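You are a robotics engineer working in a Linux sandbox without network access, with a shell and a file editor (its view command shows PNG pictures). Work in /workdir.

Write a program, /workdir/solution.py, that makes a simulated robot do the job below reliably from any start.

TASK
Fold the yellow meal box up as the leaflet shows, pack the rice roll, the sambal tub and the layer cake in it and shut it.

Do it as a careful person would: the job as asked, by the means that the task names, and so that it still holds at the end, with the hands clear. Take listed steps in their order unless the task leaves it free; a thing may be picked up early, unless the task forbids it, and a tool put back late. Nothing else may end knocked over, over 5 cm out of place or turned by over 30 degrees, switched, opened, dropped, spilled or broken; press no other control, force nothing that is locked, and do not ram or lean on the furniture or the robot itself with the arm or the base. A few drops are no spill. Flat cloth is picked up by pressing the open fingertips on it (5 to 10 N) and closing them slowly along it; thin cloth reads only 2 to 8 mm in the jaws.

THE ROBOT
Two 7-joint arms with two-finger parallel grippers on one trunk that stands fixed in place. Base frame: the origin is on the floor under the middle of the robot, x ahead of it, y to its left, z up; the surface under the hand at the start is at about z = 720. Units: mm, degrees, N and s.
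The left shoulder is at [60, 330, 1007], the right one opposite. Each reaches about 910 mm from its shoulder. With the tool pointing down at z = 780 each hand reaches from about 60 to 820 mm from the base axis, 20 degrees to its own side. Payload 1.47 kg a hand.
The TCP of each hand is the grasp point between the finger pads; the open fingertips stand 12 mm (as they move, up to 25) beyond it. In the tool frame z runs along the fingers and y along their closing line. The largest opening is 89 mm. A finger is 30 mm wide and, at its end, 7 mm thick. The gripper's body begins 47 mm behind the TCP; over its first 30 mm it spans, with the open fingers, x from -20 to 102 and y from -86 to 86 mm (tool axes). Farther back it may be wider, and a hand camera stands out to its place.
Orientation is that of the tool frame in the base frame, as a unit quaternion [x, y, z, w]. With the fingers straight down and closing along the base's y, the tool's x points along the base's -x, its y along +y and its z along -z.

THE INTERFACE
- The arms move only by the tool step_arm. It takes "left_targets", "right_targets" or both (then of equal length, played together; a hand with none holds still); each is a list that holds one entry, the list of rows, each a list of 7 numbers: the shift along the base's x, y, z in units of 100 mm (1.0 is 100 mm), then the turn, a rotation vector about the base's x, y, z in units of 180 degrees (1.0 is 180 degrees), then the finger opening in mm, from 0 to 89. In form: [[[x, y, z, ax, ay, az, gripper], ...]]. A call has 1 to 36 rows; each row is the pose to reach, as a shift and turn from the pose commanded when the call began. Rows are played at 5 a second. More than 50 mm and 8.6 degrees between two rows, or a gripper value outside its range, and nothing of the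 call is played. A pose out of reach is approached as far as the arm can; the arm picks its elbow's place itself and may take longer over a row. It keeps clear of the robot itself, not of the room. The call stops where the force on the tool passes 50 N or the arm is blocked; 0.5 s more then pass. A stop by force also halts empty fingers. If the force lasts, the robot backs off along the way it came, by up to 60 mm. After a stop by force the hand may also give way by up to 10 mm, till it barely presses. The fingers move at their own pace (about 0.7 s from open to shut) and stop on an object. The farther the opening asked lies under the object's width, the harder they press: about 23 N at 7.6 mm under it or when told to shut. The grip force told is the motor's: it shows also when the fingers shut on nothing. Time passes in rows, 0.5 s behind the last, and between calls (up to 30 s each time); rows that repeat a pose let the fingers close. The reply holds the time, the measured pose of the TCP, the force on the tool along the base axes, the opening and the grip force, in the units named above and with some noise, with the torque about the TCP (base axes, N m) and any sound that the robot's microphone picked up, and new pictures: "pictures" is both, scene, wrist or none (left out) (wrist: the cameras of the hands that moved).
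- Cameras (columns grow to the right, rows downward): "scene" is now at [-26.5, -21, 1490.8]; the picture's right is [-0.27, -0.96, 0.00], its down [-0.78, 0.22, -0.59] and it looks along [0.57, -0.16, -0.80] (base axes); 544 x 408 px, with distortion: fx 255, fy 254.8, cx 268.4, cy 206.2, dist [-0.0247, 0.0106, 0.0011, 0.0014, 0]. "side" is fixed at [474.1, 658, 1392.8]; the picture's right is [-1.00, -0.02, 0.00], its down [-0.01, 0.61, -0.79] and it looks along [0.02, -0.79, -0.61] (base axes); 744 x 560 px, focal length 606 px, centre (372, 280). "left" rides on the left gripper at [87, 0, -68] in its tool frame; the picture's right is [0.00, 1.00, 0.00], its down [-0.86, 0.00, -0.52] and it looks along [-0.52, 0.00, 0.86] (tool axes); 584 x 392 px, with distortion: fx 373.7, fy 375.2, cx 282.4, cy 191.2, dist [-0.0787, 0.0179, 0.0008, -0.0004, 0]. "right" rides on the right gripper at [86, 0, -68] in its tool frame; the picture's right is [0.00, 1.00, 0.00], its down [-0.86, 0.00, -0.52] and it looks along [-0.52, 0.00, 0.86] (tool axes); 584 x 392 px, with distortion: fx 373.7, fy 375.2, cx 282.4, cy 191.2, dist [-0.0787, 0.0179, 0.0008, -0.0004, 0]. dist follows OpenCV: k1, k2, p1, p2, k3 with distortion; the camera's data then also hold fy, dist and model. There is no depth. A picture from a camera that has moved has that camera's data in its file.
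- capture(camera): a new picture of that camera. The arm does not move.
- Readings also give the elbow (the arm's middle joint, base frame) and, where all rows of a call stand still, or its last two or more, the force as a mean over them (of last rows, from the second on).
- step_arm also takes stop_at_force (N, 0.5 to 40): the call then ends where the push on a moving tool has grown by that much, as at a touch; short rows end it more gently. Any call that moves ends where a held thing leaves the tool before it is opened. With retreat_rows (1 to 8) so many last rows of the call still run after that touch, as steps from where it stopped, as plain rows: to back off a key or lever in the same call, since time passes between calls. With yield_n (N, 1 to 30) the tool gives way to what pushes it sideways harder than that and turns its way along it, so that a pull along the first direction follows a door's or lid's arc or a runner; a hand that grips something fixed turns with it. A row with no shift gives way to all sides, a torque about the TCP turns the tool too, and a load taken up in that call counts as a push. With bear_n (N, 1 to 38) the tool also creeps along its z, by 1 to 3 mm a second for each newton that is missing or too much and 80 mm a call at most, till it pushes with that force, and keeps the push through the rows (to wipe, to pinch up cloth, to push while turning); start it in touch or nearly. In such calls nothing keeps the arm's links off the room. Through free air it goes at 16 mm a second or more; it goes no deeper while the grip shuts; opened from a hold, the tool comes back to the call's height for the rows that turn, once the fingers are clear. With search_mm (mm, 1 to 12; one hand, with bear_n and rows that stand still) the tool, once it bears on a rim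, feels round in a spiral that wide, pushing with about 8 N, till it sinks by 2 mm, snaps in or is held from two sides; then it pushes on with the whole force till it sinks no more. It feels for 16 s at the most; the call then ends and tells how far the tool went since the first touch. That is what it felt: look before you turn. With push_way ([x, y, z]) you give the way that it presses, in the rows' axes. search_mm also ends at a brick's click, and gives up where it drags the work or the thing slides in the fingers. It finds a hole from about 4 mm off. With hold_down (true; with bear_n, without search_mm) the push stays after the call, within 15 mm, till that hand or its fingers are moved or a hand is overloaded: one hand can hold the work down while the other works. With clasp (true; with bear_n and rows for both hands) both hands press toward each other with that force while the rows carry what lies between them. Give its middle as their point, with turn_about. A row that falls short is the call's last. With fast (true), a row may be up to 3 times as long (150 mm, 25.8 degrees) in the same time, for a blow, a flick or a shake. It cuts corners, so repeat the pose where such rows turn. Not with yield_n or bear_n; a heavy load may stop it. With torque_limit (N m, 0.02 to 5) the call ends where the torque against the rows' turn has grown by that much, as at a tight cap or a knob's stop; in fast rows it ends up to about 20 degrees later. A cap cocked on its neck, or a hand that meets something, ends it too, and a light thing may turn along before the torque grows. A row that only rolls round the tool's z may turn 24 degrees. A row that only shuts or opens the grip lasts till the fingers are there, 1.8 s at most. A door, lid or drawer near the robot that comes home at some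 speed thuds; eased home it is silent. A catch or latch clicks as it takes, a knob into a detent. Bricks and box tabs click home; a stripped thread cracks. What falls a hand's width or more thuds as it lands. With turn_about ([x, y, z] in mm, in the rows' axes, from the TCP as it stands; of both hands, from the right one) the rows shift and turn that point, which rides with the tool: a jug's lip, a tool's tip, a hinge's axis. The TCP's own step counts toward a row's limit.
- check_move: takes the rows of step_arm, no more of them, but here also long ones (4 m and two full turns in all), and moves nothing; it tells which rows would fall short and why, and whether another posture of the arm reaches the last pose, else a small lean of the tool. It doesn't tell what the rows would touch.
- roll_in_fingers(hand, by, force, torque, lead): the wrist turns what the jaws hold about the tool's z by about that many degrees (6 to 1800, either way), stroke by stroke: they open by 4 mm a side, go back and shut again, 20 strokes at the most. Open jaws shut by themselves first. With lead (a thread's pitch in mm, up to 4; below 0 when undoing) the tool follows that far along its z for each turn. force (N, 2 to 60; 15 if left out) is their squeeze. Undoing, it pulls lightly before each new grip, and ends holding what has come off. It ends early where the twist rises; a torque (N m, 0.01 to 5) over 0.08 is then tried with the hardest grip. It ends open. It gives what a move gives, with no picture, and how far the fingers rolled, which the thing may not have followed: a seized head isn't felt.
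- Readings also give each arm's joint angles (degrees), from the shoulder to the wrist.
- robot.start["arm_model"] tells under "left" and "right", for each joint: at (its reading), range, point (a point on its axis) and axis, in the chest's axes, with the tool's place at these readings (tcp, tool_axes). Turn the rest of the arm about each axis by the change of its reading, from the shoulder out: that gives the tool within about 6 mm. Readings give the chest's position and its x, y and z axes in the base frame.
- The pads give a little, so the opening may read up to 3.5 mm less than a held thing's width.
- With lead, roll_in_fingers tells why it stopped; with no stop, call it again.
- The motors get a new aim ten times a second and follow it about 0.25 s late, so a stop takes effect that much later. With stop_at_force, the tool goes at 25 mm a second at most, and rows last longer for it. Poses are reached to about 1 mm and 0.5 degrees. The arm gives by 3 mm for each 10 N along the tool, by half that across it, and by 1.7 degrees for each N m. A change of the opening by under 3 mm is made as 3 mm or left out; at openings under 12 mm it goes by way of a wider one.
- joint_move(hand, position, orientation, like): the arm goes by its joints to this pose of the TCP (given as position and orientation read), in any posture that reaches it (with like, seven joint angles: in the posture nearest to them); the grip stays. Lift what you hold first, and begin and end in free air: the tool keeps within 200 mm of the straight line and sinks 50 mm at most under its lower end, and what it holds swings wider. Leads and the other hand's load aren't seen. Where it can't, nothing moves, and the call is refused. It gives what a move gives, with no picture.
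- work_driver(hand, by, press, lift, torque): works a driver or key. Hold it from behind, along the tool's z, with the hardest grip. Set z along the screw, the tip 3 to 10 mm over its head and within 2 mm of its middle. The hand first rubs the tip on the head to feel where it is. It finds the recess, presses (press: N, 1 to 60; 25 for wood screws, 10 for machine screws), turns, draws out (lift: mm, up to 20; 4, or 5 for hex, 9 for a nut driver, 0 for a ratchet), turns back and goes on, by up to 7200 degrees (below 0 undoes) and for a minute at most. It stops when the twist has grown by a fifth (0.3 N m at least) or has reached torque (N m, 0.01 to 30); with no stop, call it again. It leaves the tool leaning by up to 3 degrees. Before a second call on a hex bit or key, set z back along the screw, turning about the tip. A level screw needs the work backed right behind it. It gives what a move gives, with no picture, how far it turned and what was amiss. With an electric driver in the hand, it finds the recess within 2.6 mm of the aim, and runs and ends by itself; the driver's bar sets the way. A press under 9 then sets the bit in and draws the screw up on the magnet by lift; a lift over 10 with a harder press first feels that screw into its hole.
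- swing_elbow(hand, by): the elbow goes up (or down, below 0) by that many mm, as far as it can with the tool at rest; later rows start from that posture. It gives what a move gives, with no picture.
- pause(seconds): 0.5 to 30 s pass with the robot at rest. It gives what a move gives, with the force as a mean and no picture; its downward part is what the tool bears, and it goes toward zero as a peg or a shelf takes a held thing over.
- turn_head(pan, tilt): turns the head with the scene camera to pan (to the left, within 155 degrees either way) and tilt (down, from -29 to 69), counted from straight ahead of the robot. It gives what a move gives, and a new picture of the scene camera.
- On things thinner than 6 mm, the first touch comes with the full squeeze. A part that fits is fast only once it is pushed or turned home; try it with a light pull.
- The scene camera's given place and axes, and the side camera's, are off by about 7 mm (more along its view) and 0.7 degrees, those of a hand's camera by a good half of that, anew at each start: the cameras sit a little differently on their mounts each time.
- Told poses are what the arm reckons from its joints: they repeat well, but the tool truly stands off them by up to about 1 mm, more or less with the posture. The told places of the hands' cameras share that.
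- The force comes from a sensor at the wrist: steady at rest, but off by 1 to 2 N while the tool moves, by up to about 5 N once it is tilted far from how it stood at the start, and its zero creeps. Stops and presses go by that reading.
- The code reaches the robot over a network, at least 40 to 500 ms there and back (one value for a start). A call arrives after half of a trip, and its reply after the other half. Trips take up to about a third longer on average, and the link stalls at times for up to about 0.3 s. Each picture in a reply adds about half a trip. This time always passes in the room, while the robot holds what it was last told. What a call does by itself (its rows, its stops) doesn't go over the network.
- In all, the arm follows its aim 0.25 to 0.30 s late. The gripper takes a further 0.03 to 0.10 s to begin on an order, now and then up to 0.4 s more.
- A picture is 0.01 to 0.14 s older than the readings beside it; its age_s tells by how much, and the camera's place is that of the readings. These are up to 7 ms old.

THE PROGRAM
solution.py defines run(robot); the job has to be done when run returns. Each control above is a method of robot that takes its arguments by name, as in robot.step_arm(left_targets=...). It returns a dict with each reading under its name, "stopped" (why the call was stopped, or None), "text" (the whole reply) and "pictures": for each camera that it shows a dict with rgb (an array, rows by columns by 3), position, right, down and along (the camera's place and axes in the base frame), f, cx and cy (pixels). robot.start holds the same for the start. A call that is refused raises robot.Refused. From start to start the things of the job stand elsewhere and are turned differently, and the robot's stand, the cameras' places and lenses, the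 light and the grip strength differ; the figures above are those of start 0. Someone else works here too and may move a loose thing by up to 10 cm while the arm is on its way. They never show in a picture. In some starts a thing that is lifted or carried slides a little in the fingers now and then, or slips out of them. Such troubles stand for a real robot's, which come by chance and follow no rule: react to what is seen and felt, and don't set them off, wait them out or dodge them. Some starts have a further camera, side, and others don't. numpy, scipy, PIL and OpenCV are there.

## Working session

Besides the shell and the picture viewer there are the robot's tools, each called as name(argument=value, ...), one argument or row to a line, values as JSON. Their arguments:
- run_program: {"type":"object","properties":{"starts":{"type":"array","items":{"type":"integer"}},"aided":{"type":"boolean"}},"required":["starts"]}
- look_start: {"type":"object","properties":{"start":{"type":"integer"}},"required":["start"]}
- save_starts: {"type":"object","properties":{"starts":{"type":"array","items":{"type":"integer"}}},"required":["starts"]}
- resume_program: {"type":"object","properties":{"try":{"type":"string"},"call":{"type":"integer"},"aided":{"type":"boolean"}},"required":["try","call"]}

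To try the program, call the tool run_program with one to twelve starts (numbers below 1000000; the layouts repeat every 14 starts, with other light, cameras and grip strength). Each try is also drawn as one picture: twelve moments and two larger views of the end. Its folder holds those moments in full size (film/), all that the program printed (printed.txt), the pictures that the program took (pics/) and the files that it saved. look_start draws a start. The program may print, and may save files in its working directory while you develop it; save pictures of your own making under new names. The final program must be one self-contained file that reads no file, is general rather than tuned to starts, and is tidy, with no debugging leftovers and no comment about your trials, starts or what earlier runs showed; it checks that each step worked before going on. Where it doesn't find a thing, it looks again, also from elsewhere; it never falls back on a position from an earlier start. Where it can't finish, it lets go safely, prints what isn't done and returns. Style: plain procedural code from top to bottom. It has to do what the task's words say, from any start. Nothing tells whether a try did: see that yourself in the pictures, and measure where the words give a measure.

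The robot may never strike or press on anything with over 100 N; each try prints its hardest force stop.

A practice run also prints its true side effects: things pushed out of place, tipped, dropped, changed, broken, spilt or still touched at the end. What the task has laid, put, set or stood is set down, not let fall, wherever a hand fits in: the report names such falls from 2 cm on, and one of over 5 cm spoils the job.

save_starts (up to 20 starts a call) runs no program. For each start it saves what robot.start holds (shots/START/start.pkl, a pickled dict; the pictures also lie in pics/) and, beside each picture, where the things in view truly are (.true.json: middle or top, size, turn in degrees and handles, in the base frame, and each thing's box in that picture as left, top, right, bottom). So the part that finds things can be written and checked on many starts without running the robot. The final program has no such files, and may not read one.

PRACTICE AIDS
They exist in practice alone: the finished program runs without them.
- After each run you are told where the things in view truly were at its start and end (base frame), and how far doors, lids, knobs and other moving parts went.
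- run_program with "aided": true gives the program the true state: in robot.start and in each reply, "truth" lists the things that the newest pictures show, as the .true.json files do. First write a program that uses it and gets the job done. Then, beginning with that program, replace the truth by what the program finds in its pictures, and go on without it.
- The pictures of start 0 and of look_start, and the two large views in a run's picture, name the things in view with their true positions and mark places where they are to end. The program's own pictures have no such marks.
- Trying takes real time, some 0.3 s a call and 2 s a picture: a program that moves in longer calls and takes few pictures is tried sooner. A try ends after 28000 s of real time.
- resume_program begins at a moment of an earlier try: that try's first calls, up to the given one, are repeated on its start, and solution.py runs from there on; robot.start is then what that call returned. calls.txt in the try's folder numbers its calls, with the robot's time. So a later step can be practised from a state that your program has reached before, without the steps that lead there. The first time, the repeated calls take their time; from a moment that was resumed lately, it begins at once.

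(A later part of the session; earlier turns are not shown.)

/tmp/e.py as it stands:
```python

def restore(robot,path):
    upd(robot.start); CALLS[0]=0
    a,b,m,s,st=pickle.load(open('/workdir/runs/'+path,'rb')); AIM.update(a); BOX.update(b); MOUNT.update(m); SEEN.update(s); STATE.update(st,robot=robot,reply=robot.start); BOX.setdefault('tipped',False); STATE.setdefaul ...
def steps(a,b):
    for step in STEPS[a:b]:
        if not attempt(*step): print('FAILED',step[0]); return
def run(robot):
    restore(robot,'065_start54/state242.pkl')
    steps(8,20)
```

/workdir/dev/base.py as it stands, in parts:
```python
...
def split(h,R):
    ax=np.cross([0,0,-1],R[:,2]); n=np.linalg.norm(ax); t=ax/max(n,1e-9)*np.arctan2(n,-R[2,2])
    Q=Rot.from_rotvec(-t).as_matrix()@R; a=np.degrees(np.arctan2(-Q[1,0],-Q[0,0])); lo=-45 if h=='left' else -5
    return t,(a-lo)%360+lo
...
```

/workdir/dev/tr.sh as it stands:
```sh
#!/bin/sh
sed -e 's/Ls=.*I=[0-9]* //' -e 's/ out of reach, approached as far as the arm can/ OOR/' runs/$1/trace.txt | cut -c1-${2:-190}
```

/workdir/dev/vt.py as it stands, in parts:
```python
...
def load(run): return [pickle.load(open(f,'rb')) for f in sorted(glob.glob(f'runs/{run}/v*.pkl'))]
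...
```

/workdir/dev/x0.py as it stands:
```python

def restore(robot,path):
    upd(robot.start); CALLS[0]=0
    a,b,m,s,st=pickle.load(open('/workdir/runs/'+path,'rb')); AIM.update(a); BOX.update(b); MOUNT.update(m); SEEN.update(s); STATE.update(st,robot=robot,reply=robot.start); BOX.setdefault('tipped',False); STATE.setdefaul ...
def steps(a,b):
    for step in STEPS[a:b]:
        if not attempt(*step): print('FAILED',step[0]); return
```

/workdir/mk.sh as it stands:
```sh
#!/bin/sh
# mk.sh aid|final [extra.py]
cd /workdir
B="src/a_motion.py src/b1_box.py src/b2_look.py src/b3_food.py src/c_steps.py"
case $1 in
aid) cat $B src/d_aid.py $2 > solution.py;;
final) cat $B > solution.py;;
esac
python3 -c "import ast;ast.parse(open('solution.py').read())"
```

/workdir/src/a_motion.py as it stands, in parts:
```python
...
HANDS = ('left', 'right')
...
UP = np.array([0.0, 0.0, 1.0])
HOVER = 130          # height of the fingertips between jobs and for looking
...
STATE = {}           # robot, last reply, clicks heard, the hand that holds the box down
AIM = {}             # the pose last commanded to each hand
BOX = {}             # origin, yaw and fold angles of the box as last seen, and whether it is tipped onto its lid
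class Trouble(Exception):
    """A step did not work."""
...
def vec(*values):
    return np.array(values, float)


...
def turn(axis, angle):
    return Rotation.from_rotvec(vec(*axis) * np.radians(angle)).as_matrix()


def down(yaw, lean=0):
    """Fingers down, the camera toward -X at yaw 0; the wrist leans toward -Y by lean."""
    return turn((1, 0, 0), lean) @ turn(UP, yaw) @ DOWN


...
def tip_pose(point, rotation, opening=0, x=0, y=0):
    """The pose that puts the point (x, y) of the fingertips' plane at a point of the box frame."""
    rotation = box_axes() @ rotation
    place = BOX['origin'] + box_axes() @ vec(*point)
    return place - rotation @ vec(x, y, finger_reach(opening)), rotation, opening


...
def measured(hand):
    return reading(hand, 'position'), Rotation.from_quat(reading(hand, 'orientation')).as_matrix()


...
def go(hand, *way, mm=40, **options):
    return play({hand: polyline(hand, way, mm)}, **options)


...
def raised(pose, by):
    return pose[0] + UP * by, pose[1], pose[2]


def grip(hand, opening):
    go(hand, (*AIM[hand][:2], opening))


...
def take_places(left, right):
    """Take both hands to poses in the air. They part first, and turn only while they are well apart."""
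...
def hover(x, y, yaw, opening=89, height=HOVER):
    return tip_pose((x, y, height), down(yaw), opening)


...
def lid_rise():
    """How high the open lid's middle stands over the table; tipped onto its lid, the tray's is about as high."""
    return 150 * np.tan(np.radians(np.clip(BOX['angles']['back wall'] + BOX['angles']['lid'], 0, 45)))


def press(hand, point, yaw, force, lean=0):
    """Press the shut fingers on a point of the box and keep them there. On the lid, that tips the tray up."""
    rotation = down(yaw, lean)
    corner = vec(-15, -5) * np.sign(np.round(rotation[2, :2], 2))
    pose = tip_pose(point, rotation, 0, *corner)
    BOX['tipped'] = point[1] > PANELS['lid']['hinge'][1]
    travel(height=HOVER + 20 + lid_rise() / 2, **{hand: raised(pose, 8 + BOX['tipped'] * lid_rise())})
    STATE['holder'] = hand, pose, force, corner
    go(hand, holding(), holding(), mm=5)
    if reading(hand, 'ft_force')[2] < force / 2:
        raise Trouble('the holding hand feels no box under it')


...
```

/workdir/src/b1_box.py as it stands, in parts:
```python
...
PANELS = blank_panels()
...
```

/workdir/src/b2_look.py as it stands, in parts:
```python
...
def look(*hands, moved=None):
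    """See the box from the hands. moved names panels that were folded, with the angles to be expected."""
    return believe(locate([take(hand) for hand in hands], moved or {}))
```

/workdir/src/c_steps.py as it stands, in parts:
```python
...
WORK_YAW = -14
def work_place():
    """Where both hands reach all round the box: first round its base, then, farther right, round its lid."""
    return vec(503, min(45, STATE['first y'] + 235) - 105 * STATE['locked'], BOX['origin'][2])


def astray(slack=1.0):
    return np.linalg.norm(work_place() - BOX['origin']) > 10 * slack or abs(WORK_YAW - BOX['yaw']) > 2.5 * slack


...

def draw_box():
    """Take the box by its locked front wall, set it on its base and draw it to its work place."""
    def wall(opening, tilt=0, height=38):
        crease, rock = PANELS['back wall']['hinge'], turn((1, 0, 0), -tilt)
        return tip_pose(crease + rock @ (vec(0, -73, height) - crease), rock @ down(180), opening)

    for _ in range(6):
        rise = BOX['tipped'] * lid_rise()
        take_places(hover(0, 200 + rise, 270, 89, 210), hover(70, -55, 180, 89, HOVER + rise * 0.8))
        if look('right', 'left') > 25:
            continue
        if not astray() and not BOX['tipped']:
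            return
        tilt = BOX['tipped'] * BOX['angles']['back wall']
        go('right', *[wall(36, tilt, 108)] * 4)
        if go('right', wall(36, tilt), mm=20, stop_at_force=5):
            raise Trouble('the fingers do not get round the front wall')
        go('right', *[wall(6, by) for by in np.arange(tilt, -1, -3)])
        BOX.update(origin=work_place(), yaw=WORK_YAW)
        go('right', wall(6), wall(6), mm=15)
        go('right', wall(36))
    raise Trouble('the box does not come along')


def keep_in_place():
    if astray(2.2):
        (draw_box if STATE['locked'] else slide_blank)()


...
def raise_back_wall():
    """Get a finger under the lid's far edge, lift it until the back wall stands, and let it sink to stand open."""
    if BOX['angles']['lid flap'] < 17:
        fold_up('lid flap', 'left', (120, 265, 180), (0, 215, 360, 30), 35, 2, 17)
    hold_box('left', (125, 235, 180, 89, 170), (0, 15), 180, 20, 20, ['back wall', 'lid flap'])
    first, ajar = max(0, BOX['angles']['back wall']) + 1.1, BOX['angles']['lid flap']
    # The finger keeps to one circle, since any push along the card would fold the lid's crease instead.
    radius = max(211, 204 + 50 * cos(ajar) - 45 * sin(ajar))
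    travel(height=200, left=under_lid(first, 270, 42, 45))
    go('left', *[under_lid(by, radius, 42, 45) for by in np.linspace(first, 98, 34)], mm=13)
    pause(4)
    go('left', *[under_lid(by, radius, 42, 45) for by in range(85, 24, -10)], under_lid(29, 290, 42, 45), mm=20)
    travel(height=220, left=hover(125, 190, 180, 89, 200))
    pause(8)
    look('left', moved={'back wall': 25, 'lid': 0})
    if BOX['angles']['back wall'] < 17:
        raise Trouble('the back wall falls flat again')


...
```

resume_program(
  try="065_start54",
  call=242,
  aided=true,
)

```text
start 54: the program ran to its end; ended at 921 s after 239 calls; force stops 0; side effects: none; picture: runs/091_start54/film.png
truly, at the start (base frame, mm): yellow meal box middle [522.0, -188.0, 721.0], turned 8.0 degrees; rice roll middle [475.0, -584.0, 738.0], turned 100.0 degrees; yellow meal box inside top [522.0, -186.0, 723.0], turned 8.0 degrees; sambal tub middle [549.0, -570.0, 738.0], turned 100.0 degrees; layer cake middle [623.0, -557.0, 738.0], turned 100.0 degrees; yellow meal box left lid wing middle [385.0, 4.0, 721.0], turned to 0.0 degrees (shut 90.0, open 0.0); yellow meal box left back ear middle [388.0, -103.0, 721.0], turned to 0.0 degrees (shut 90.0, open 0.0); yellow meal box lid middle [494.0, 16.0, 721.0], turned to 0.0 degrees (shut 90.0, open 0.0); yellow meal box back wall middle [507.0, -83.0, 721.0], turned to -0.0 degrees (shut 90.0, open 0.0); serving tray middle [549.0, -570.0, 725.0], turned 100.0 degrees; yellow meal box left side middle [402.0, -205.0, 721.0], turned to -0.0 degrees (shut 90.0, open 0.0); yellow meal box lid flap middle [480.0, 111.0, 721.0], turned to 0.0 degrees (shut 90.0, open 0.0); yellow meal box inner wall middle [545.0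, -357.0, 721.0], turned to 0.0 degrees (shut 90.0, open 0.0); yellow meal box left front ear middle [417.0, -306.0, 721.0], turned to -0.0 degrees (shut 90.0, open 0.0); yellow meal box right lid wing middle [601.0, 34.0, 721.0], turned to 0.0 degrees (shut 90.0, open 0.0); yellow meal box wall top middle [541.0, -325.0, 721.0], turned to -0.0 degrees (shut 90.0, open 0.0)
truly, at the end (base frame, mm): yellow meal box middle [502.0, -62.0, 721.0], turned -14.0 degrees; rice roll middle [471.0, -59.0, 737.0], turned -104.0 degrees; yellow meal box inside top [503.0, -60.0, 723.0], turned -14.0 degrees; sambal tub middle [545.0, -35.0, 737.0], turned 27.0 degrees; layer cake middle [529.0, -97.0, 737.0], turned -104.0 degrees; yellow meal box wall top middle [484.0, -133.0, 780.0], turned to 88.7 degrees (shut 90.0, open 0.0); yellow meal box lid middle [504.0, -55.0, 778.0], turned to 93.4 degrees (shut 90.0, open 0.0); yellow meal box lid flap middle [486.0, -125.0, 752.0], turned to 86.4 degrees (shut 90.0, open 0.0); yellow meal box inner wall middle [485.0, -129.0, 751.0], turned to 90.6 degrees (shut 90.0, open 0.0); yellow meal box front wall middle [484.0, -136.0, 751.0], turned to 89.5 degrees (shut 90.0, open 0.0); yellow meal box right front ear middle [544.0, -148.0, 750.0], turned to 89.6 degrees (shut 90.0, open 0.0); yellow meal box left front ear middle [425.0, -118.0, 750.0], turned to 89.6 degrees (shut 90.0, open 0.0); yellow meal box right lid wing middle [585.0, -79.0, 756.0], turned to 97.0 degrees (shut 90.0, open 0.0); yellow meal box left lid wing middle [421.0, -37.0, 756.0], turned to 94.4 degrees (shut 90.0, open 0.0); yellow meal box right side middle [591.0, -84.0, 751.0], turned to 91.2 degrees (shut 90.0, open 0.0); yellow meal box left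 side middle [414.0, -40.0, 751.0], turned to 91.2 degrees (shut 90.0, open 0.0)
truly, parts that move: yellow meal box left lid wing turns from 90 (shut) to 0 (open) degrees: 0 at the start, 0 to 160.8 on the way, 94.4 at the end; yellow meal box left back ear turns from 90 (shut) to 0 (open) degrees: 0 at the start, 0 to 92 on the way, 90.8 at the end; yellow meal box lid turns from 90 (shut) to 0 (open) degrees: 0 at the start, -0.9 to 93.4 on the way, 93.4 at the end; yellow meal box back wall turns from 90 (shut) to 0 (open) degrees: -0 at the start, -0 to 90.5 on the way, 88 at the end; yellow meal box left side turns from 90 (shut) to 0 (open) degrees: -0 at the start, -0 to 91.3 on the way, 91.2 at the end; yellow meal box lid flap turns from 90 (shut) to 0 (open) degrees: 0 at the start, 0 to 112.4 on the way, 86.4 at the end; yellow meal box inner wall turns from 90 (shut) to 0 (open) degrees: 0 at the start, 0 to 90.8 on the way, 90.6 at the end; yellow meal box left front ear turns from 90 (shut) to 0 (open) degrees: -0 at the start, -0 to 89.6 on the way, 89.6 at the end
```

```bash
cd /workdir; sed 's/Ls=.*I=[0-9]* //' runs/091_start54/log.txt; dev/tr.sh 091_start54 170 | sed -n '/== set the box/,/== pack the rice/p'; cat runs/091_start54/looks.txt
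```

```text
40 aise the back wall: B=33 Lid=-1 Fl=22 box=[-1, 1, 1],-0.0,0
64 fold the left wing: B=32 Lw=94 Fl=22 box=[-3, 13, 43],-0.0,32
89 old the right wing: B=32 Lw=94 Rw=97 Fl=22 box=[0, 13, 43],0.1,32
109 fold the flap: B=32 Lw=94 Rw=97 Fl=54 box=[0, 12, 43],0.0,32
127 he box on its base: B=32 Lid=-1 Lw=94 Rw=97 Fl=54 box=[-1, 1, 1],-0.1,0
150 pack the rice roll: B=32 Lid=-1 Lw=94 Rw=97 Fl=54 box=[-2, 0, 1],-0.2,0
176 ack the sambal tub: B=32 Lid=-1 Lw=94 Rw=97 Fl=54 box=[-2, 0, 1],-0.2,0
203 ack the layer cake: B=32 Lid=-1 Lw=94 Rw=97 Fl=54 box=[-2, 0, 1],-0.1,0
239 shut the lid: B=88 Lid=93 Lw=94 Rw=97 Fl=86 box=[-2, 0, 1],-0.0,0
== set the box on its base
110 709s lift_hands<take_places l[121,264,128]F[0,1,0]g89/0 r[0,217,107]F[0,0,0]g0/16 B=32 Lw=94 Rw=97 Fl=54 box=[0, 12, 43],0.0,32  
111 711s lift_hands<take_places l[121,264,183]F[0,1,0]g89/0 r[0,217,174]F[0,0,0]g0/17 B=32 Lw=94 Rw=97 Fl=54 box=[0, 12, 43],0.0,32  
112 713s take_places<draw_box l[110,308,182]F[0,1,0]g89/0 r[62,-33,174]F[0,1,0]g0/16 B=32 Lw=94 Rw=97 Fl=54 box=[0, 12, 43],0.0,32  
113 719s travel<take_places l[0,293,208]F[0,0,0]g89/0 r[70,-56,202]F[0,0,0]g89/0 B=32 Lw=94 Rw=97 Fl=54 box=[0, 12, 43],0.0,32  
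114 720s take_places<draw_box l[0,293,208]F[0,0,0]g89/0 r[70,-56,202]F[0,0,0]g89/0 B=32 Lw=94 Rw=97 Fl=54 box=[0, 12, 43],0.0,32  
117 723s draw_box<attempt l[-1,293,208]F[0,0,0]g89/0 r[-1,5,169]F[0,0,0]g36/0 B=32 Lw=94 Rw=97 Fl=54 box=[0, 11, 43],0.3,32  
118 726s draw_box<attempt l[-1,293,208]F[0,0,-1]g89/0 r[0,-32,110]F[0,0,0]g36/0 B=32 Lw=94 Rw=97 Fl=54 box=[0, 11, 43],0.3,32  
119 730s draw_box<attempt l[-1,293,208]F[0,0,0]g89/0 r[0,-72,41]F[0,0,0]g10/10 B=32 Lid=-1 Lw=94 Rw=97 Fl=54 box=[0, 0, 5],0.3,2  
120 731s draw_box<attempt l[2,296,208]F[0,1,0]g89/0 r[0,-74,36]F[0,0,0]g10/10 B=32 Lid=-1 Lw=94 Rw=97 Fl=54 box=[-1, 0, 2],0.0,1  
121 732s draw_box<attempt l[2,296,208]F[0,0,0]g89/0 r[0,-74,37]F[0,0,0]g36/0 B=32 Lid=-1 Lw=94 Rw=97 Fl=54 box=[-1, -1, 1],0.0,0  
122 733s lift_hands<take_places l[2,296,208]F[0,1,0]g89/0 r[-1,-74,171]F[0,0,0]g36/0 B=32 Lid=-1 Lw=94 Rw=97 Fl=54 box=[-1, -1, 1],0.0,0  
123 734s take_places<draw_box l[2,296,208]F[0,1,0]g89/0 r[0,-73,170]F[0,0,0]g36/0 B=32 Lid=-1 Lw=94 Rw=97 Fl=54 box=[-1, -1, 1],0.0,0  
124 736s travel<take_places l[0,293,209]F[0,1,0]g89/0 r[70,-55,202]F[0,0,0]g88/0 B=32 Lid=-1 Lw=94 Rw=97 Fl=54 box=[-1, -1, 1],0.0,0  
125 737s take_places<draw_box l[0,293,209]F[0,0,0]g89/0 r[70,-55,202]F[0,0,0]g88/0 B=32 Lid=-1 Lw=94 Rw=97 Fl=54 box=[-1, -1, 1],0.0,0  
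== pack the rice roll
v1  the back wall sup95/160 sh1 e1.3,-0.3,0.2 Fl=-2(0) 0.5s
v2  the back wall sup87/156 sh0 e1.5,-1.3,0.2 T 0.1s
v3  the back wall sup86/153 sh0 e1.5,-1.4,0.1 T Fl=20(21) 0.4s
v4  the back wall sup98/209 sh1 e0.8,-1.2,0.0 T B=0(-0) Fl=20(21) 0.8s
v5  the back wall sup97/209 sh0 e1.3,-1.2,0.1 0.1s
v6  the back wall sup82/224 sh0 e0.7,-1.2,0.0 B=32(33) Lid=-0(-1) 1.7s
v7  the left wing sup94/182 sh2 e2.2,-1.5,0.2 Lw=-1(0) 0.5s
v8  the left wing sup90/156 sh2 e2.0,-13.4,0.1 T 0.1s
v9  the left wing sup92/169 sh2 e2.7,-12.8,0.0 T Lw=95(94) 0.5s
v10 the right wing sup91/236 sh3 e0.2,-13.5,-0.3 T Rw=1(0) 0.5s
v11 the right wing sup88/162 sh0 e0.2,-13.1,-0.3 T 0.1s
v12 the right wing sup87/177 sh0 e0.3,-13.1,-0.1 T Rw=97(97) 0.5s
v13 fold the flap sup93/212 sh0 e0.6,-13.0,-0.2 T Fl=20(22) 0.5s
v14 fold the flap sup87/149 sh1 e0.3,-13.9,-0.1 T 0.1s
v15 fold the flap sup87/141 sh2 e0.4,-11.8,-0.0 T Fl=56(54) 0.5s
v17 ox on its base sup86/383 sh0 e0.1,-11.5,-0.3 T 0.1s
v19 ox on its base sup90/452 sh3 e1.5,-1.3,0.1 0.8s
v23  the rice roll sup89/355 sh1 e2.1,-1.3,0.2 B=32(32) 0.4s
v24  the rice roll sup90/134 sh1 e2.4,-0.1,0.2 0.1s
v28 the sambal tub sup91/366 sh1 e1.9,-1.5,0.2 B=32(32) 0.4s
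v29 the sambal tub sup91/134 sh1 e2.4,-0.1,0.2 0.1s
v33 the layer cake sup92/365 sh1 e2.0,-1.3,0.2 B=32(32) 0.4s
v34 the layer cake sup91/134 sh1 e2.2,0.1,0.1 0.1s
v35 shut the lid sup90/206 sh1 e2.3,0.8,0.1 0.1s
v36 shut the lid sup76/139 sh2 e2.1,0.1,0.0 Lid=93(93) 1.0s
```

```bash
cd /workdir; python3 - <<'EOF'
def sub(path, old, new):
    s=open(path).read(); assert s.count(old)==1, (path, old, s.count(old))
    open(path,'w').write(s.replace(old,new))
A='src/a_motion.py'; C='src/c_steps.py'
sub(A,"""    BOX['tipped'] = point[1] > PANELS['lid']['hinge'][1]
""","""    BOX['tipped'] = point[1] > PANELS['lid']['hinge'][1] and BOX['angles']['back wall'] > 10
""")
sub(A,'''    """Press the shut fingers on a point of the box and keep them there. On the lid, that tips the tray up."""''','''    """Press the shut fingers on a point of the box and keep them there; on a raised lid, that tips the tray up."""''')
sub(C,"""        go('right', *[wall(6, by) for by in np.arange(tilt, -1, -3)])
""","""        grip('right', 6)
        go('right', *[wall(6, by) for by in np.arange(tilt, 0, -3)], wall(6))
""")
sub(C,"""    first, ajar = max(0, BOX['angles']['back wall']) + 1.1, BOX['angles']['lid flap']
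""","""    first, ajar = max(0, BOX['angles']['back wall'] + 0.75 * BOX['angles']['lid']) + 1.1, BOX['angles']['lid flap']
""")
EOF
ls runs/090_start54/*.pkl | grep state; sed -n '313,318p' runs/090_start54/calls.txt
cat > /tmp/m.py <<'EOF'
def run(robot):
    restore(robot,'090_start54/state66.pkl')
    BOX['tipped']=True; STATE['holder']=None
    for h in HANDS: AIM[h]=(*measured(h),89 if h=='left' else 0)
    steps(10,13)
EOF
cat dev/x0.py /tmp/m.py > /tmp/e.py; ./mk.sh aid /tmp/e.py
```

```text
runs/090_start54/state41.pkl
runs/090_start54/state66.pkl
runs/090_start54/state74.pkl
runs/090_start54/state82.pkl
runs/090_start54/state90.pkl
313 614.2 s step_arm
314 615.2 s swing_elbow
315 616.7 s step_arm
316 616.8 s capture
317 619.1 s step_arm
318 619.2 s capture
```

resume_program(
  try="090_start54",
  call=315,
  aided=true,
)

```text
start 54: the program ran to its end; ended at 665 s after 39 calls; force stops 0; side effects: none; picture: runs/092_start54/film.png
truly, at the start (base frame, mm): yellow meal box middle [522.0, -188.0, 721.0], turned 8.0 degrees; rice roll middle [475.0, -584.0, 738.0], turned 100.0 degrees; yellow meal box inside top [522.0, -186.0, 723.0], turned 8.0 degrees; sambal tub middle [549.0, -570.0, 738.0], turned 100.0 degrees; layer cake middle [623.0, -557.0, 738.0], turned 100.0 degrees; yellow meal box left lid wing middle [385.0, 4.0, 721.0], turned to 0.0 degrees (shut 90.0, open 0.0); yellow meal box left back ear middle [388.0, -103.0, 721.0], turned to 0.0 degrees (shut 90.0, open 0.0); yellow meal box lid middle [494.0, 16.0, 721.0], turned to 0.0 degrees (shut 90.0, open 0.0); yellow meal box back wall middle [507.0, -83.0, 721.0], turned to -0.0 degrees (shut 90.0, open 0.0); serving tray middle [549.0, -570.0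, 725.0], turned 100.0 degrees; yellow meal box left side middle [402.0, -205.0, 721.0], turned to -0.0 degrees (shut 90.0, open 0.0); yellow meal box lid flap middle [480.0, 111.0, 721.0], turned to 0.0 degrees (shut 90.0, open 0.0); yellow meal box inner wall middle [545.0, -357.0, 721.0], turned to 0.0 degrees (shut 90.0, open 0.0); yellow meal box left front ear middle [417.0, -306.0, 721.0], turned to -0.0 degrees (shut 90.0, open 0.0); yellow meal box right lid wing middle [601.0, 34.0, 721.0], turned to 0.0 degrees (shut 90.0, open 0.0); yellow meal box wall top middle [541.0, -325.0, 721.0], turned to -0.0 degrees (shut 90.0, open 0.0)
truly, at the end (base frame, mm): yellow meal box middle [508.0, 50.0, 763.0], turned -21.0 degrees; rice roll middle [475.0, -584.0, 738.0], turned 100.0 degrees; yellow meal box inside top [509.0, 52.0, 764.0], turned -21.0 degrees; sambal tub middle [549.0, -570.0, 738.0], turned 100.0 degrees; layer cake middle [623.0, -557.0, 738.0], turned 100.0 degrees; yellow meal box wall top middle [498.0, 21.0, 852.0], turned to 89.4 degrees (shut 90.0, open 0.0); yellow meal box front wall middle [491.0, 4.0, 830.0], turned to 89.5 degrees (shut 90.0, open 0.0); yellow meal box inner wall middle [493.0, 10.0, 826.0], turned to 89.8 degrees (shut 90.0, open 0.0); yellow meal box right side middle [599.0, 33.0, 788.0], turned to 91.2 degrees (shut 90.0, open 0.0); yellow meal box left side middle [429.0, 96.0, 788.0], turned to 91.2 degrees (shut 90.0, open 0.0); yellow meal box right back ear middle [593.0, 100.0, 747.0], turned to 90.9 degrees (shut 90.0, open 0.0); yellow meal box left back ear middle [477.0, 142.0, 747.0], turned to 91.4 degrees (shut 90.0, open 0.0); yellow meal box lid flap middle [609.0, 319.0, 730.0], turned to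 21.5 degrees (shut 90.0, open 0.0); yellow meal box back wall middle [541.0, 137.0, 722.0], turned to 33.3 degrees (shut 90.0, open 0.0); yellow meal box left lid wing middle [498.0, 264.0, 744.0], turned to 95.6 degrees (shut 90.0, open 0.0); yellow meal box lid middle [576.0, 231.0, 722.0], turned to -0.4 degrees (shut 90.0, open 0.0)
truly, parts that move: yellow meal box left lid wing turns from 90 (shut) to 0 (open) degrees: 0 at the start, 0 to 162.7 on the way, 95.6 at the end; yellow meal box left back ear turns from 90 (shut) to 0 (open) degrees: 0 at the start, 0 to 92 on the way, 91.4 at the end; yellow meal box lid turns from 90 (shut) to 0 (open) degrees: 0 at the start, -1 to 0 on the way, -0.4 at the end; yellow meal box back wall turns from 90 (shut) to 0 (open) degrees: -0 at the start, -0 to 86.6 on the way, 33.3 at the end; yellow meal box left side turns from 90 (shut) to 0 (open) degrees: -0 at the start, -0 to 91.3 on the way, 91.2 at the end; yellow meal box lid flap turns from 90 (shut) to 0 (open) degrees: 0 at the start, 0 to 44.2 on the way, 21.5 at the end; yellow meal box inner wall turns from 90 (shut) to 0 (open) degrees: 0 at the start, 0 to 89.8 on the way, 89.8 at the end; yellow meal box left front ear turns from 90 (shut) to 0 (open) degrees: -0 at the start, -0 to 89.6 on the way, 89.6 at the end
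Trying to fold the right wing: a pose is out of reach
Trying to fold the right wing: a pose is out of reach
Trying to fold the right wing: a pose is out of reach
FAILED fold the right wing
```

```bash
cd /workdir; sed 's/Ls=.*I=[0-9]* //' runs/092_start54/log.txt; cat runs/092_start54/looks.txt; dev/tr.sh 092_start54 170 | grep -e draw_box -e == | grep -v take_places | head -20
```

```text
15 old the right wing: B=33 Lw=96 Fl=22 box=[0, 12, 43],0.0,33
26 old the right wing: B=33 Lw=96 Fl=22 box=[0, 12, 43],-0.0,33
37 old the right wing: B=33 Lw=96 Fl=22 box=[0, 12, 43],0.0,33
v1 the right wing sup93/301 sh97 e-0.3,-14.0,-0.0 T Rw=1(0) 2.0s
v3 the right wing sup79/427 sh2 e-0.3,-12.2,-0.0 T 1.0s
v6 the right wing sup80/435 sh8 e-0.2,-12.3,0.0 T 1.0s
v9 the right wing sup81/419 sh4 e-0.1,-12.1,-0.0 T 1.1s
== fold the right wing
15 640s draw_box<keep_in_place l[0,291,210]F[0,0,0]g89/0 r[6,0,172]F[0,0,0]g36/0 B=33 Lw=96 Fl=22 box=[0, 12, 43],0.0,33 right hand OOR: row 5 (row 5: the arm is stretche
== fold the right wing
26 651s draw_box<keep_in_place l[2,292,210]F[0,0,0]g89/0 r[6,0,173]F[0,0,0]g36/0 B=33 Lw=96 Fl=22 box=[0, 12, 43],-0.0,33 right hand OOR: row 5 (row 5: the arm is stretch
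== fold the right wing
37 663s draw_box<keep_in_place l[4,293,210]F[0,0,0]g89/0 r[5,1,172]F[0,0,0]g36/0 B=33 Lw=96 Fl=22 box=[0, 12, 43],0.0,33 right hand OOR: row 5 (row 5: the arm is stretche
```

```bash
cd /workdir; grep -n "stretch" runs/092_start54/trace.txt | sed 's/.*right hand/right hand/' | head -3; sed -n '10,14p' runs/092_start54/q.txt | sed 's/^\([0-9]*\) \[[^]]*\] \[[^]]*\]/\1/'; grep -E '^(114|117|118|119) ' runs/091_start54/q.txt | sed 's/^\([0-9]*\) \[[^]]*\] \[[^]]*\]/\1/'; for r in runs/065_start*; do python3 - $r <<'EOF'
import sys,pickle,glob
f=sorted(glob.glob(sys.argv[1]+'/state*.pkl'),key=lambda s:int(s.split('state')[-1][:-4]))[-1]
a,b,m,s,st=pickle.load(open(f,'rb')); print(sys.argv[1][5:], b['origin'].round(), round(st['first y']))
EOF
done
```

```text
right hand out of reach, approached as far as the arm can: row 5 (row 5: the arm is stretched; short by 9.0 mm and 3.0 degrees) 
right hand out of reach, approached as far as the arm can: row 5 (row 5: the arm is stretched; short by 10.0 mm and 3.0 degrees) 
right hand out of reach, approached as far as the arm can: row 5 (row 5: the arm is stretched; short by 9.0 mm and 3.0 degrees) 
11 [15.8, 21.0, 17.4, 95.9, -6.6, 64.2, 55.8] [202.0, -274.0, 1262.9]
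12 [15.8, 21.0, 17.4, 95.9, -6.6, 64.2, 55.8] [202.0, -274.0, 1262.9]
15 [43.4, 67.3, 11.0, 20.8, -22.3, 119.2, 65.1] [264.1, -123.0, 1072.9]
16 [43.3, 67.0, 10.9, 21.3, -22.2, 119.0, 65.1] [264.0, -124.2, 1073.8]
17 [43.3, 66.6, 10.8, 21.7, -22.0, 118.9, 65.1] [264.0, -124.2, 1076.1]
114 [15.7, 14.9, 6.9, 103.7, -1.8, 61.6, 37.0] [179.0, -289.9, 1276.9]
117 [36.3, 37.9, 7.0, 73.5, -20.9, 96.1, 59.9] [234.1, -194.1, 1206.0]
118 [33.6, 34.9, 6.3, 88.3, -21.7, 84.3, 61.4] [232.1, -209.0, 1216.9]
119 [16.6, 18.7, 9.3, 126.0, -7.3, 37.2, 45.4] [195.0, -281.0, 1268.1]
065_start42 [504. -64. 720.] -100
065_start44 [502. -65. 720.] -141
065_start45 [501. -66. 720.] -29
065_start48 [502. -64. 720.] -23
065_start50 [503. -68. 720.] -195
065_start53 [502. -62. 720.] -85
065_start54 [503. -63. 720.] -186
065_start55 [503. -85. 719.] -210
```

```bash
cd /workdir; python3 - <<'EOF'
C='src/c_steps.py'
s=open(C).read()
i=s.index('def draw_box('); j=s.index('def keep_in_place(')
s=s[:i]+'''def draw_box():
    """Take the box by its locked front wall, set it on its base and draw it to its work place."""
    def wall(opening, tilt=0):
        crease = PANELS['back wall']['hinge']
        return tip_pose(crease + turn((1, 0, 0), -tilt) @ (vec(0, -73, 50) - crease) - UP * 12, down(180), opening)

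    for _ in range(6):
        take_places(hover(0, 200, 270, 89, 210), hover(70, -55, 180, 89, HOVER + BOX['tipped'] * lid_rise() * 0.8))
        if look('right', 'left') > 25:
            continue
        if not astray() and not BOX['tipped']:
            return
        tilt = BOX['tipped'] * BOX['angles']['back wall']
        astride = wall(36 + tilt / 4, tilt)
        go('right', *[raised(astride, 70)] * 4)
        if go('right', astride, mm=20, stop_at_force=5):
            raise Trouble('the fingers do not get round the front wall')
        go('right', *[wall(14 + by * 0.55, by) for by in np.arange(tilt, 0, -2)], wall(6))
        BOX.update(origin=work_place(), yaw=WORK_YAW)
        go('right', wall(6), wall(6), mm=15)
        go('right', wall(36))
    raise Trouble('the box does not come along')


'''+s[j:]
open(C,'w').write(s)
EOF
cat dev/x0.py /tmp/m.py > /tmp/e.py; ./mk.sh aid /tmp/e.py
```

```text
(no output)
```

resume_program(
  try="090_start54",
  call=315,
  aided=true,
)

```text
start 54: the program ran to its end; ended at 794 s after 86 calls; force stops 0; side effects: none; picture: runs/093_start54/film.png
truly, at the start (base frame, mm): yellow meal box middle [522.0, -188.0, 721.0], turned 8.0 degrees; rice roll middle [475.0, -584.0, 738.0], turned 100.0 degrees; yellow meal box inside top [522.0, -186.0, 723.0], turned 8.0 degrees; sambal tub middle [549.0, -570.0, 738.0], turned 100.0 degrees; layer cake middle [623.0, -557.0, 738.0], turned 100.0 degrees; yellow meal box left lid wing middle [385.0, 4.0, 721.0], turned to 0.0 degrees (shut 90.0, open 0.0); yellow meal box left back ear middle [388.0, -103.0, 721.0], turned to 0.0 degrees (shut 90.0, open 0.0); yellow meal box lid middle [494.0, 16.0, 721.0], turned to 0.0 degrees (shut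 90.0, open 0.0); yellow meal box back wall middle [507.0, -83.0, 721.0], turned to -0.0 degrees (shut 90.0, open 0.0); serving tray middle [549.0, -570.0, 725.0], turned 100.0 degrees; yellow meal box left side middle [402.0, -205.0, 721.0], turned to -0.0 degrees (shut 90.0, open 0.0); yellow meal box lid flap middle [480.0, 111.0, 721.0], turned to 0.0 degrees (shut 90.0, open 0.0); yellow meal box inner wall middle [545.0, -357.0, 721.0], turned to 0.0 degrees (shut 90.0, open 0.0); yellow meal box left front ear middle [417.0, -306.0, 721.0], turned to -0.0 degrees (shut 90.0, open 0.0); yellow meal box right lid wing middle [601.0, 34.0, 721.0], turned to 0.0 degrees (shut 90.0, open 0.0); yellow meal box wall top middle [541.0, -325.0, 721.0], turned to -0.0 degrees (shut 90.0, open 0.0)
truly, at the end (base frame, mm): yellow meal box middle [503.0, -60.0, 721.0], turned -14.0 degrees; rice roll middle [475.0, -584.0, 738.0], turned 100.0 degrees; yellow meal box inside top [504.0, -59.0, 723.0], turned -14.0 degrees; sambal tub middle [549.0, -570.0, 738.0], turned 100.0 degrees; layer cake middle [623.0, -557.0, 738.0], turned 100.0 degrees; yellow meal box lid flap middle [562.0, 179.0, 854.0], turned to 54.9 degrees (shut 90.0, open 0.0); yellow meal box lid middle [548.0, 120.0, 792.0], turned to -0.6 degrees (shut 90.0, open 0.0); yellow meal box left lid wing middle [463.0, 131.0, 812.0], turned to 95.5 degrees (shut 90.0, open 0.0); yellow meal box right lid wing middle [627.0, 91.0, 812.0], turned to 96.9 degrees (shut 90.0, open 0.0); yellow meal box wall top middle [485.0, -132.0, 780.0], turned to 88.1 degrees (shut 90.0, open 0.0); yellow meal box right front ear middle [545.0, -146.0, 750.0], turned to 89.6 degrees (shut 90.0, open 0.0); yellow meal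 box right side middle [591.0, -82.0, 751.0], turned to 91.2 degrees (shut 90.0, open 0.0); yellow meal box inner wall middle [486.0, -128.0, 751.0], turned to 91.2 degrees (shut 90.0, open 0.0); yellow meal box front wall middle [485.0, -135.0, 751.0], turned to 89.5 degrees (shut 90.0, open 0.0); yellow meal box right back ear middle [580.0, -5.0, 750.0], turned to 90.9 degrees (shut 90.0, open 0.0); yellow meal box back wall middle [527.0, 38.0, 737.0], turned to 33.1 degrees (shut 90.0, open 0.0)
truly, parts that move: yellow meal box left lid wing turns from 90 (shut) to 0 (open) degrees: 0 at the start, 0 to 95.6 on the way, 95.5 at the end; yellow meal box left back ear turns from 90 (shut) to 0 (open) degrees: 0 at the start, 0 to 91.4 on the way, 91.3 at the end; yellow meal box lid turns from 90 (shut) to 0 (open) degrees: 0 at the start, -0.7 to 0 on the way, -0.6 at the end; yellow meal box back wall turns from 90 (shut) to 0 (open) degrees: -0 at the start, -0 to 33.3 on the way, 33.1 at the end; yellow meal box left side turns from 90 (shut) to 0 (open) degrees: -0 at the start, -0 to 91.2 on the way, 91.2 at the end; yellow meal box lid flap turns from 90 (shut) to 0 (open) degrees: 0 at the start, 0 to 98.3 on the way, 54.9 at the end; yellow meal box inner wall turns from 90 (shut) to 0 (open) degrees: 0 at the start, 0 to 91.7 on the way, 91.2 at the end; yellow meal box left front ear turns from 90 (shut) to 0 (open) degrees: -0 at the start, -0 to 89.6 on the way, 89.6 at the end
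```

```bash
cd /workdir; sed 's/Ls=.*I=[0-9]* //' runs/093_start54/log.txt; cat runs/093_start54/looks.txt; dev/tr.sh 093_start54 170 | grep -e draw_box -e == | grep -v take_places | head -20
```

```text
48 old the right wing: B=33 Lw=96 Rw=97 Fl=22 box=[0, 14, 43],0.4,33
68 fold the flap: B=33 Lw=96 Rw=97 Fl=55 box=[-1, 14, 43],0.2,33
86 he box on its base: B=33 Lid=-1 Lw=96 Rw=97 Fl=55 box=[-1, 2, 1],-0.1,0
v1 the right wing sup93/301 sh97 e-0.3,-14.0,-0.0 T Rw=1(0) 2.0s
v3 the right wing sup84/344 sh4 e0.8,-10.6,0.3 T 0.9s
v5 the right wing sup86/567 sh2 e1.0,-2.1,-0.2 1.0s
v6 the right wing sup92/191 sh0 e1.3,-1.8,-0.1 Rw=1(0) 0.5s
v7 the right wing sup87/166 sh1 e0.7,-14.0,-0.5 T 0.1s
v8 the right wing sup84/179 sh1 e0.0,-13.6,-0.4 T Rw=97(97) 1.6s
v9 fold the flap sup93/214 sh1 e0.5,-13.5,-0.4 T Fl=19(22) 0.5s
v10 fold the flap sup88/151 sh1 e-0.1,-13.3,-0.3 T 0.1s
v11 fold the flap sup88/145 sh1 e0.6,-13.7,-0.2 T Fl=54(55) 0.5s
v13 ox on its base sup85/310 sh3 e0.4,-11.1,-0.3 T 0.2s
v15 ox on its base sup86/533 sh2 e1.2,-2.0,0.1 1.0s
== fold the right wing
14 639s draw_box<keep_in_place l[0,197,210]F[-1,0,0]g89/0 r[0,-25,181]F[0,0,0]g44/0 B=33 Lw=96 Fl=22 box=[-1, 11, 43],-0.3,33  
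15 643s draw_box<keep_in_place l[0,197,210]F[0,0,0]g89/0 r[1,-25,110]F[0,0,0]g44/0 B=33 Lw=96 Fl=22 box=[-1, 11, 43],-0.3,33  
16 648s draw_box<keep_in_place l[0,197,210]F[0,0,0]g89/0 r[0,-73,38]F[0,-1,3]g10/13 B=33 Lid=-1 Lw=96 Fl=22 box=[0, 0, 1],-0.3,0  
17 650s draw_box<keep_in_place l[1,293,210]F[0,0,0]g89/0 r[0,-73,38]F[0,1,2]g10/12 B=33 Lid=-1 Lw=96 Fl=22 box=[0, 0, 1],0.0,0  
18 651s draw_box<keep_in_place l[1,293,210]F[0,1,0]g89/0 r[0,-73,38]F[0,0,0]g36/0 B=33 Lid=-1 Lw=96 Fl=22 box=[0, 0, 1],0.0,0  
== fold the flap
== set the box on its base
76 777s draw_box<attempt l[0,198,209]F[0,1,0]g89/0 r[0,-25,179]F[0,0,0]g44/0 B=33 Lw=96 Rw=97 Fl=55 box=[0, 11, 43],0.3,33  
77 780s draw_box<attempt l[0,198,209]F[0,1,-1]g89/0 r[0,-25,110]F[0,0,0]g44/0 B=33 Lw=96 Rw=97 Fl=55 box=[0, 11, 43],0.3,33  
78 785s draw_box<attempt l[0,198,209]F[0,0,0]g89/0 r[0,-74,38]F[0,0,0]g10/14 B=33 Lid=-1 Lw=96 Rw=97 Fl=55 box=[0, 0, 2],0.3,0  
79 786s draw_box<attempt l[2,201,209]F[0,1,-1]g89/0 r[0,-74,38]F[0,0,0]g10/13 B=33 Lid=-1 Lw=96 Rw=97 Fl=55 box=[0, 0, 2],0.0,0  
80 788s draw_box<attempt l[2,201,209]F[0,1,-1]g89/0 r[0,-74,38]F[0,0,0]g36/0 B=33 Lid=-1 Lw=96 Rw=97 Fl=55 box=[0, 0, 1],0.0,0  
```

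```bash
cd /workdir; ./mk.sh aid
```

```text
(no output)
```

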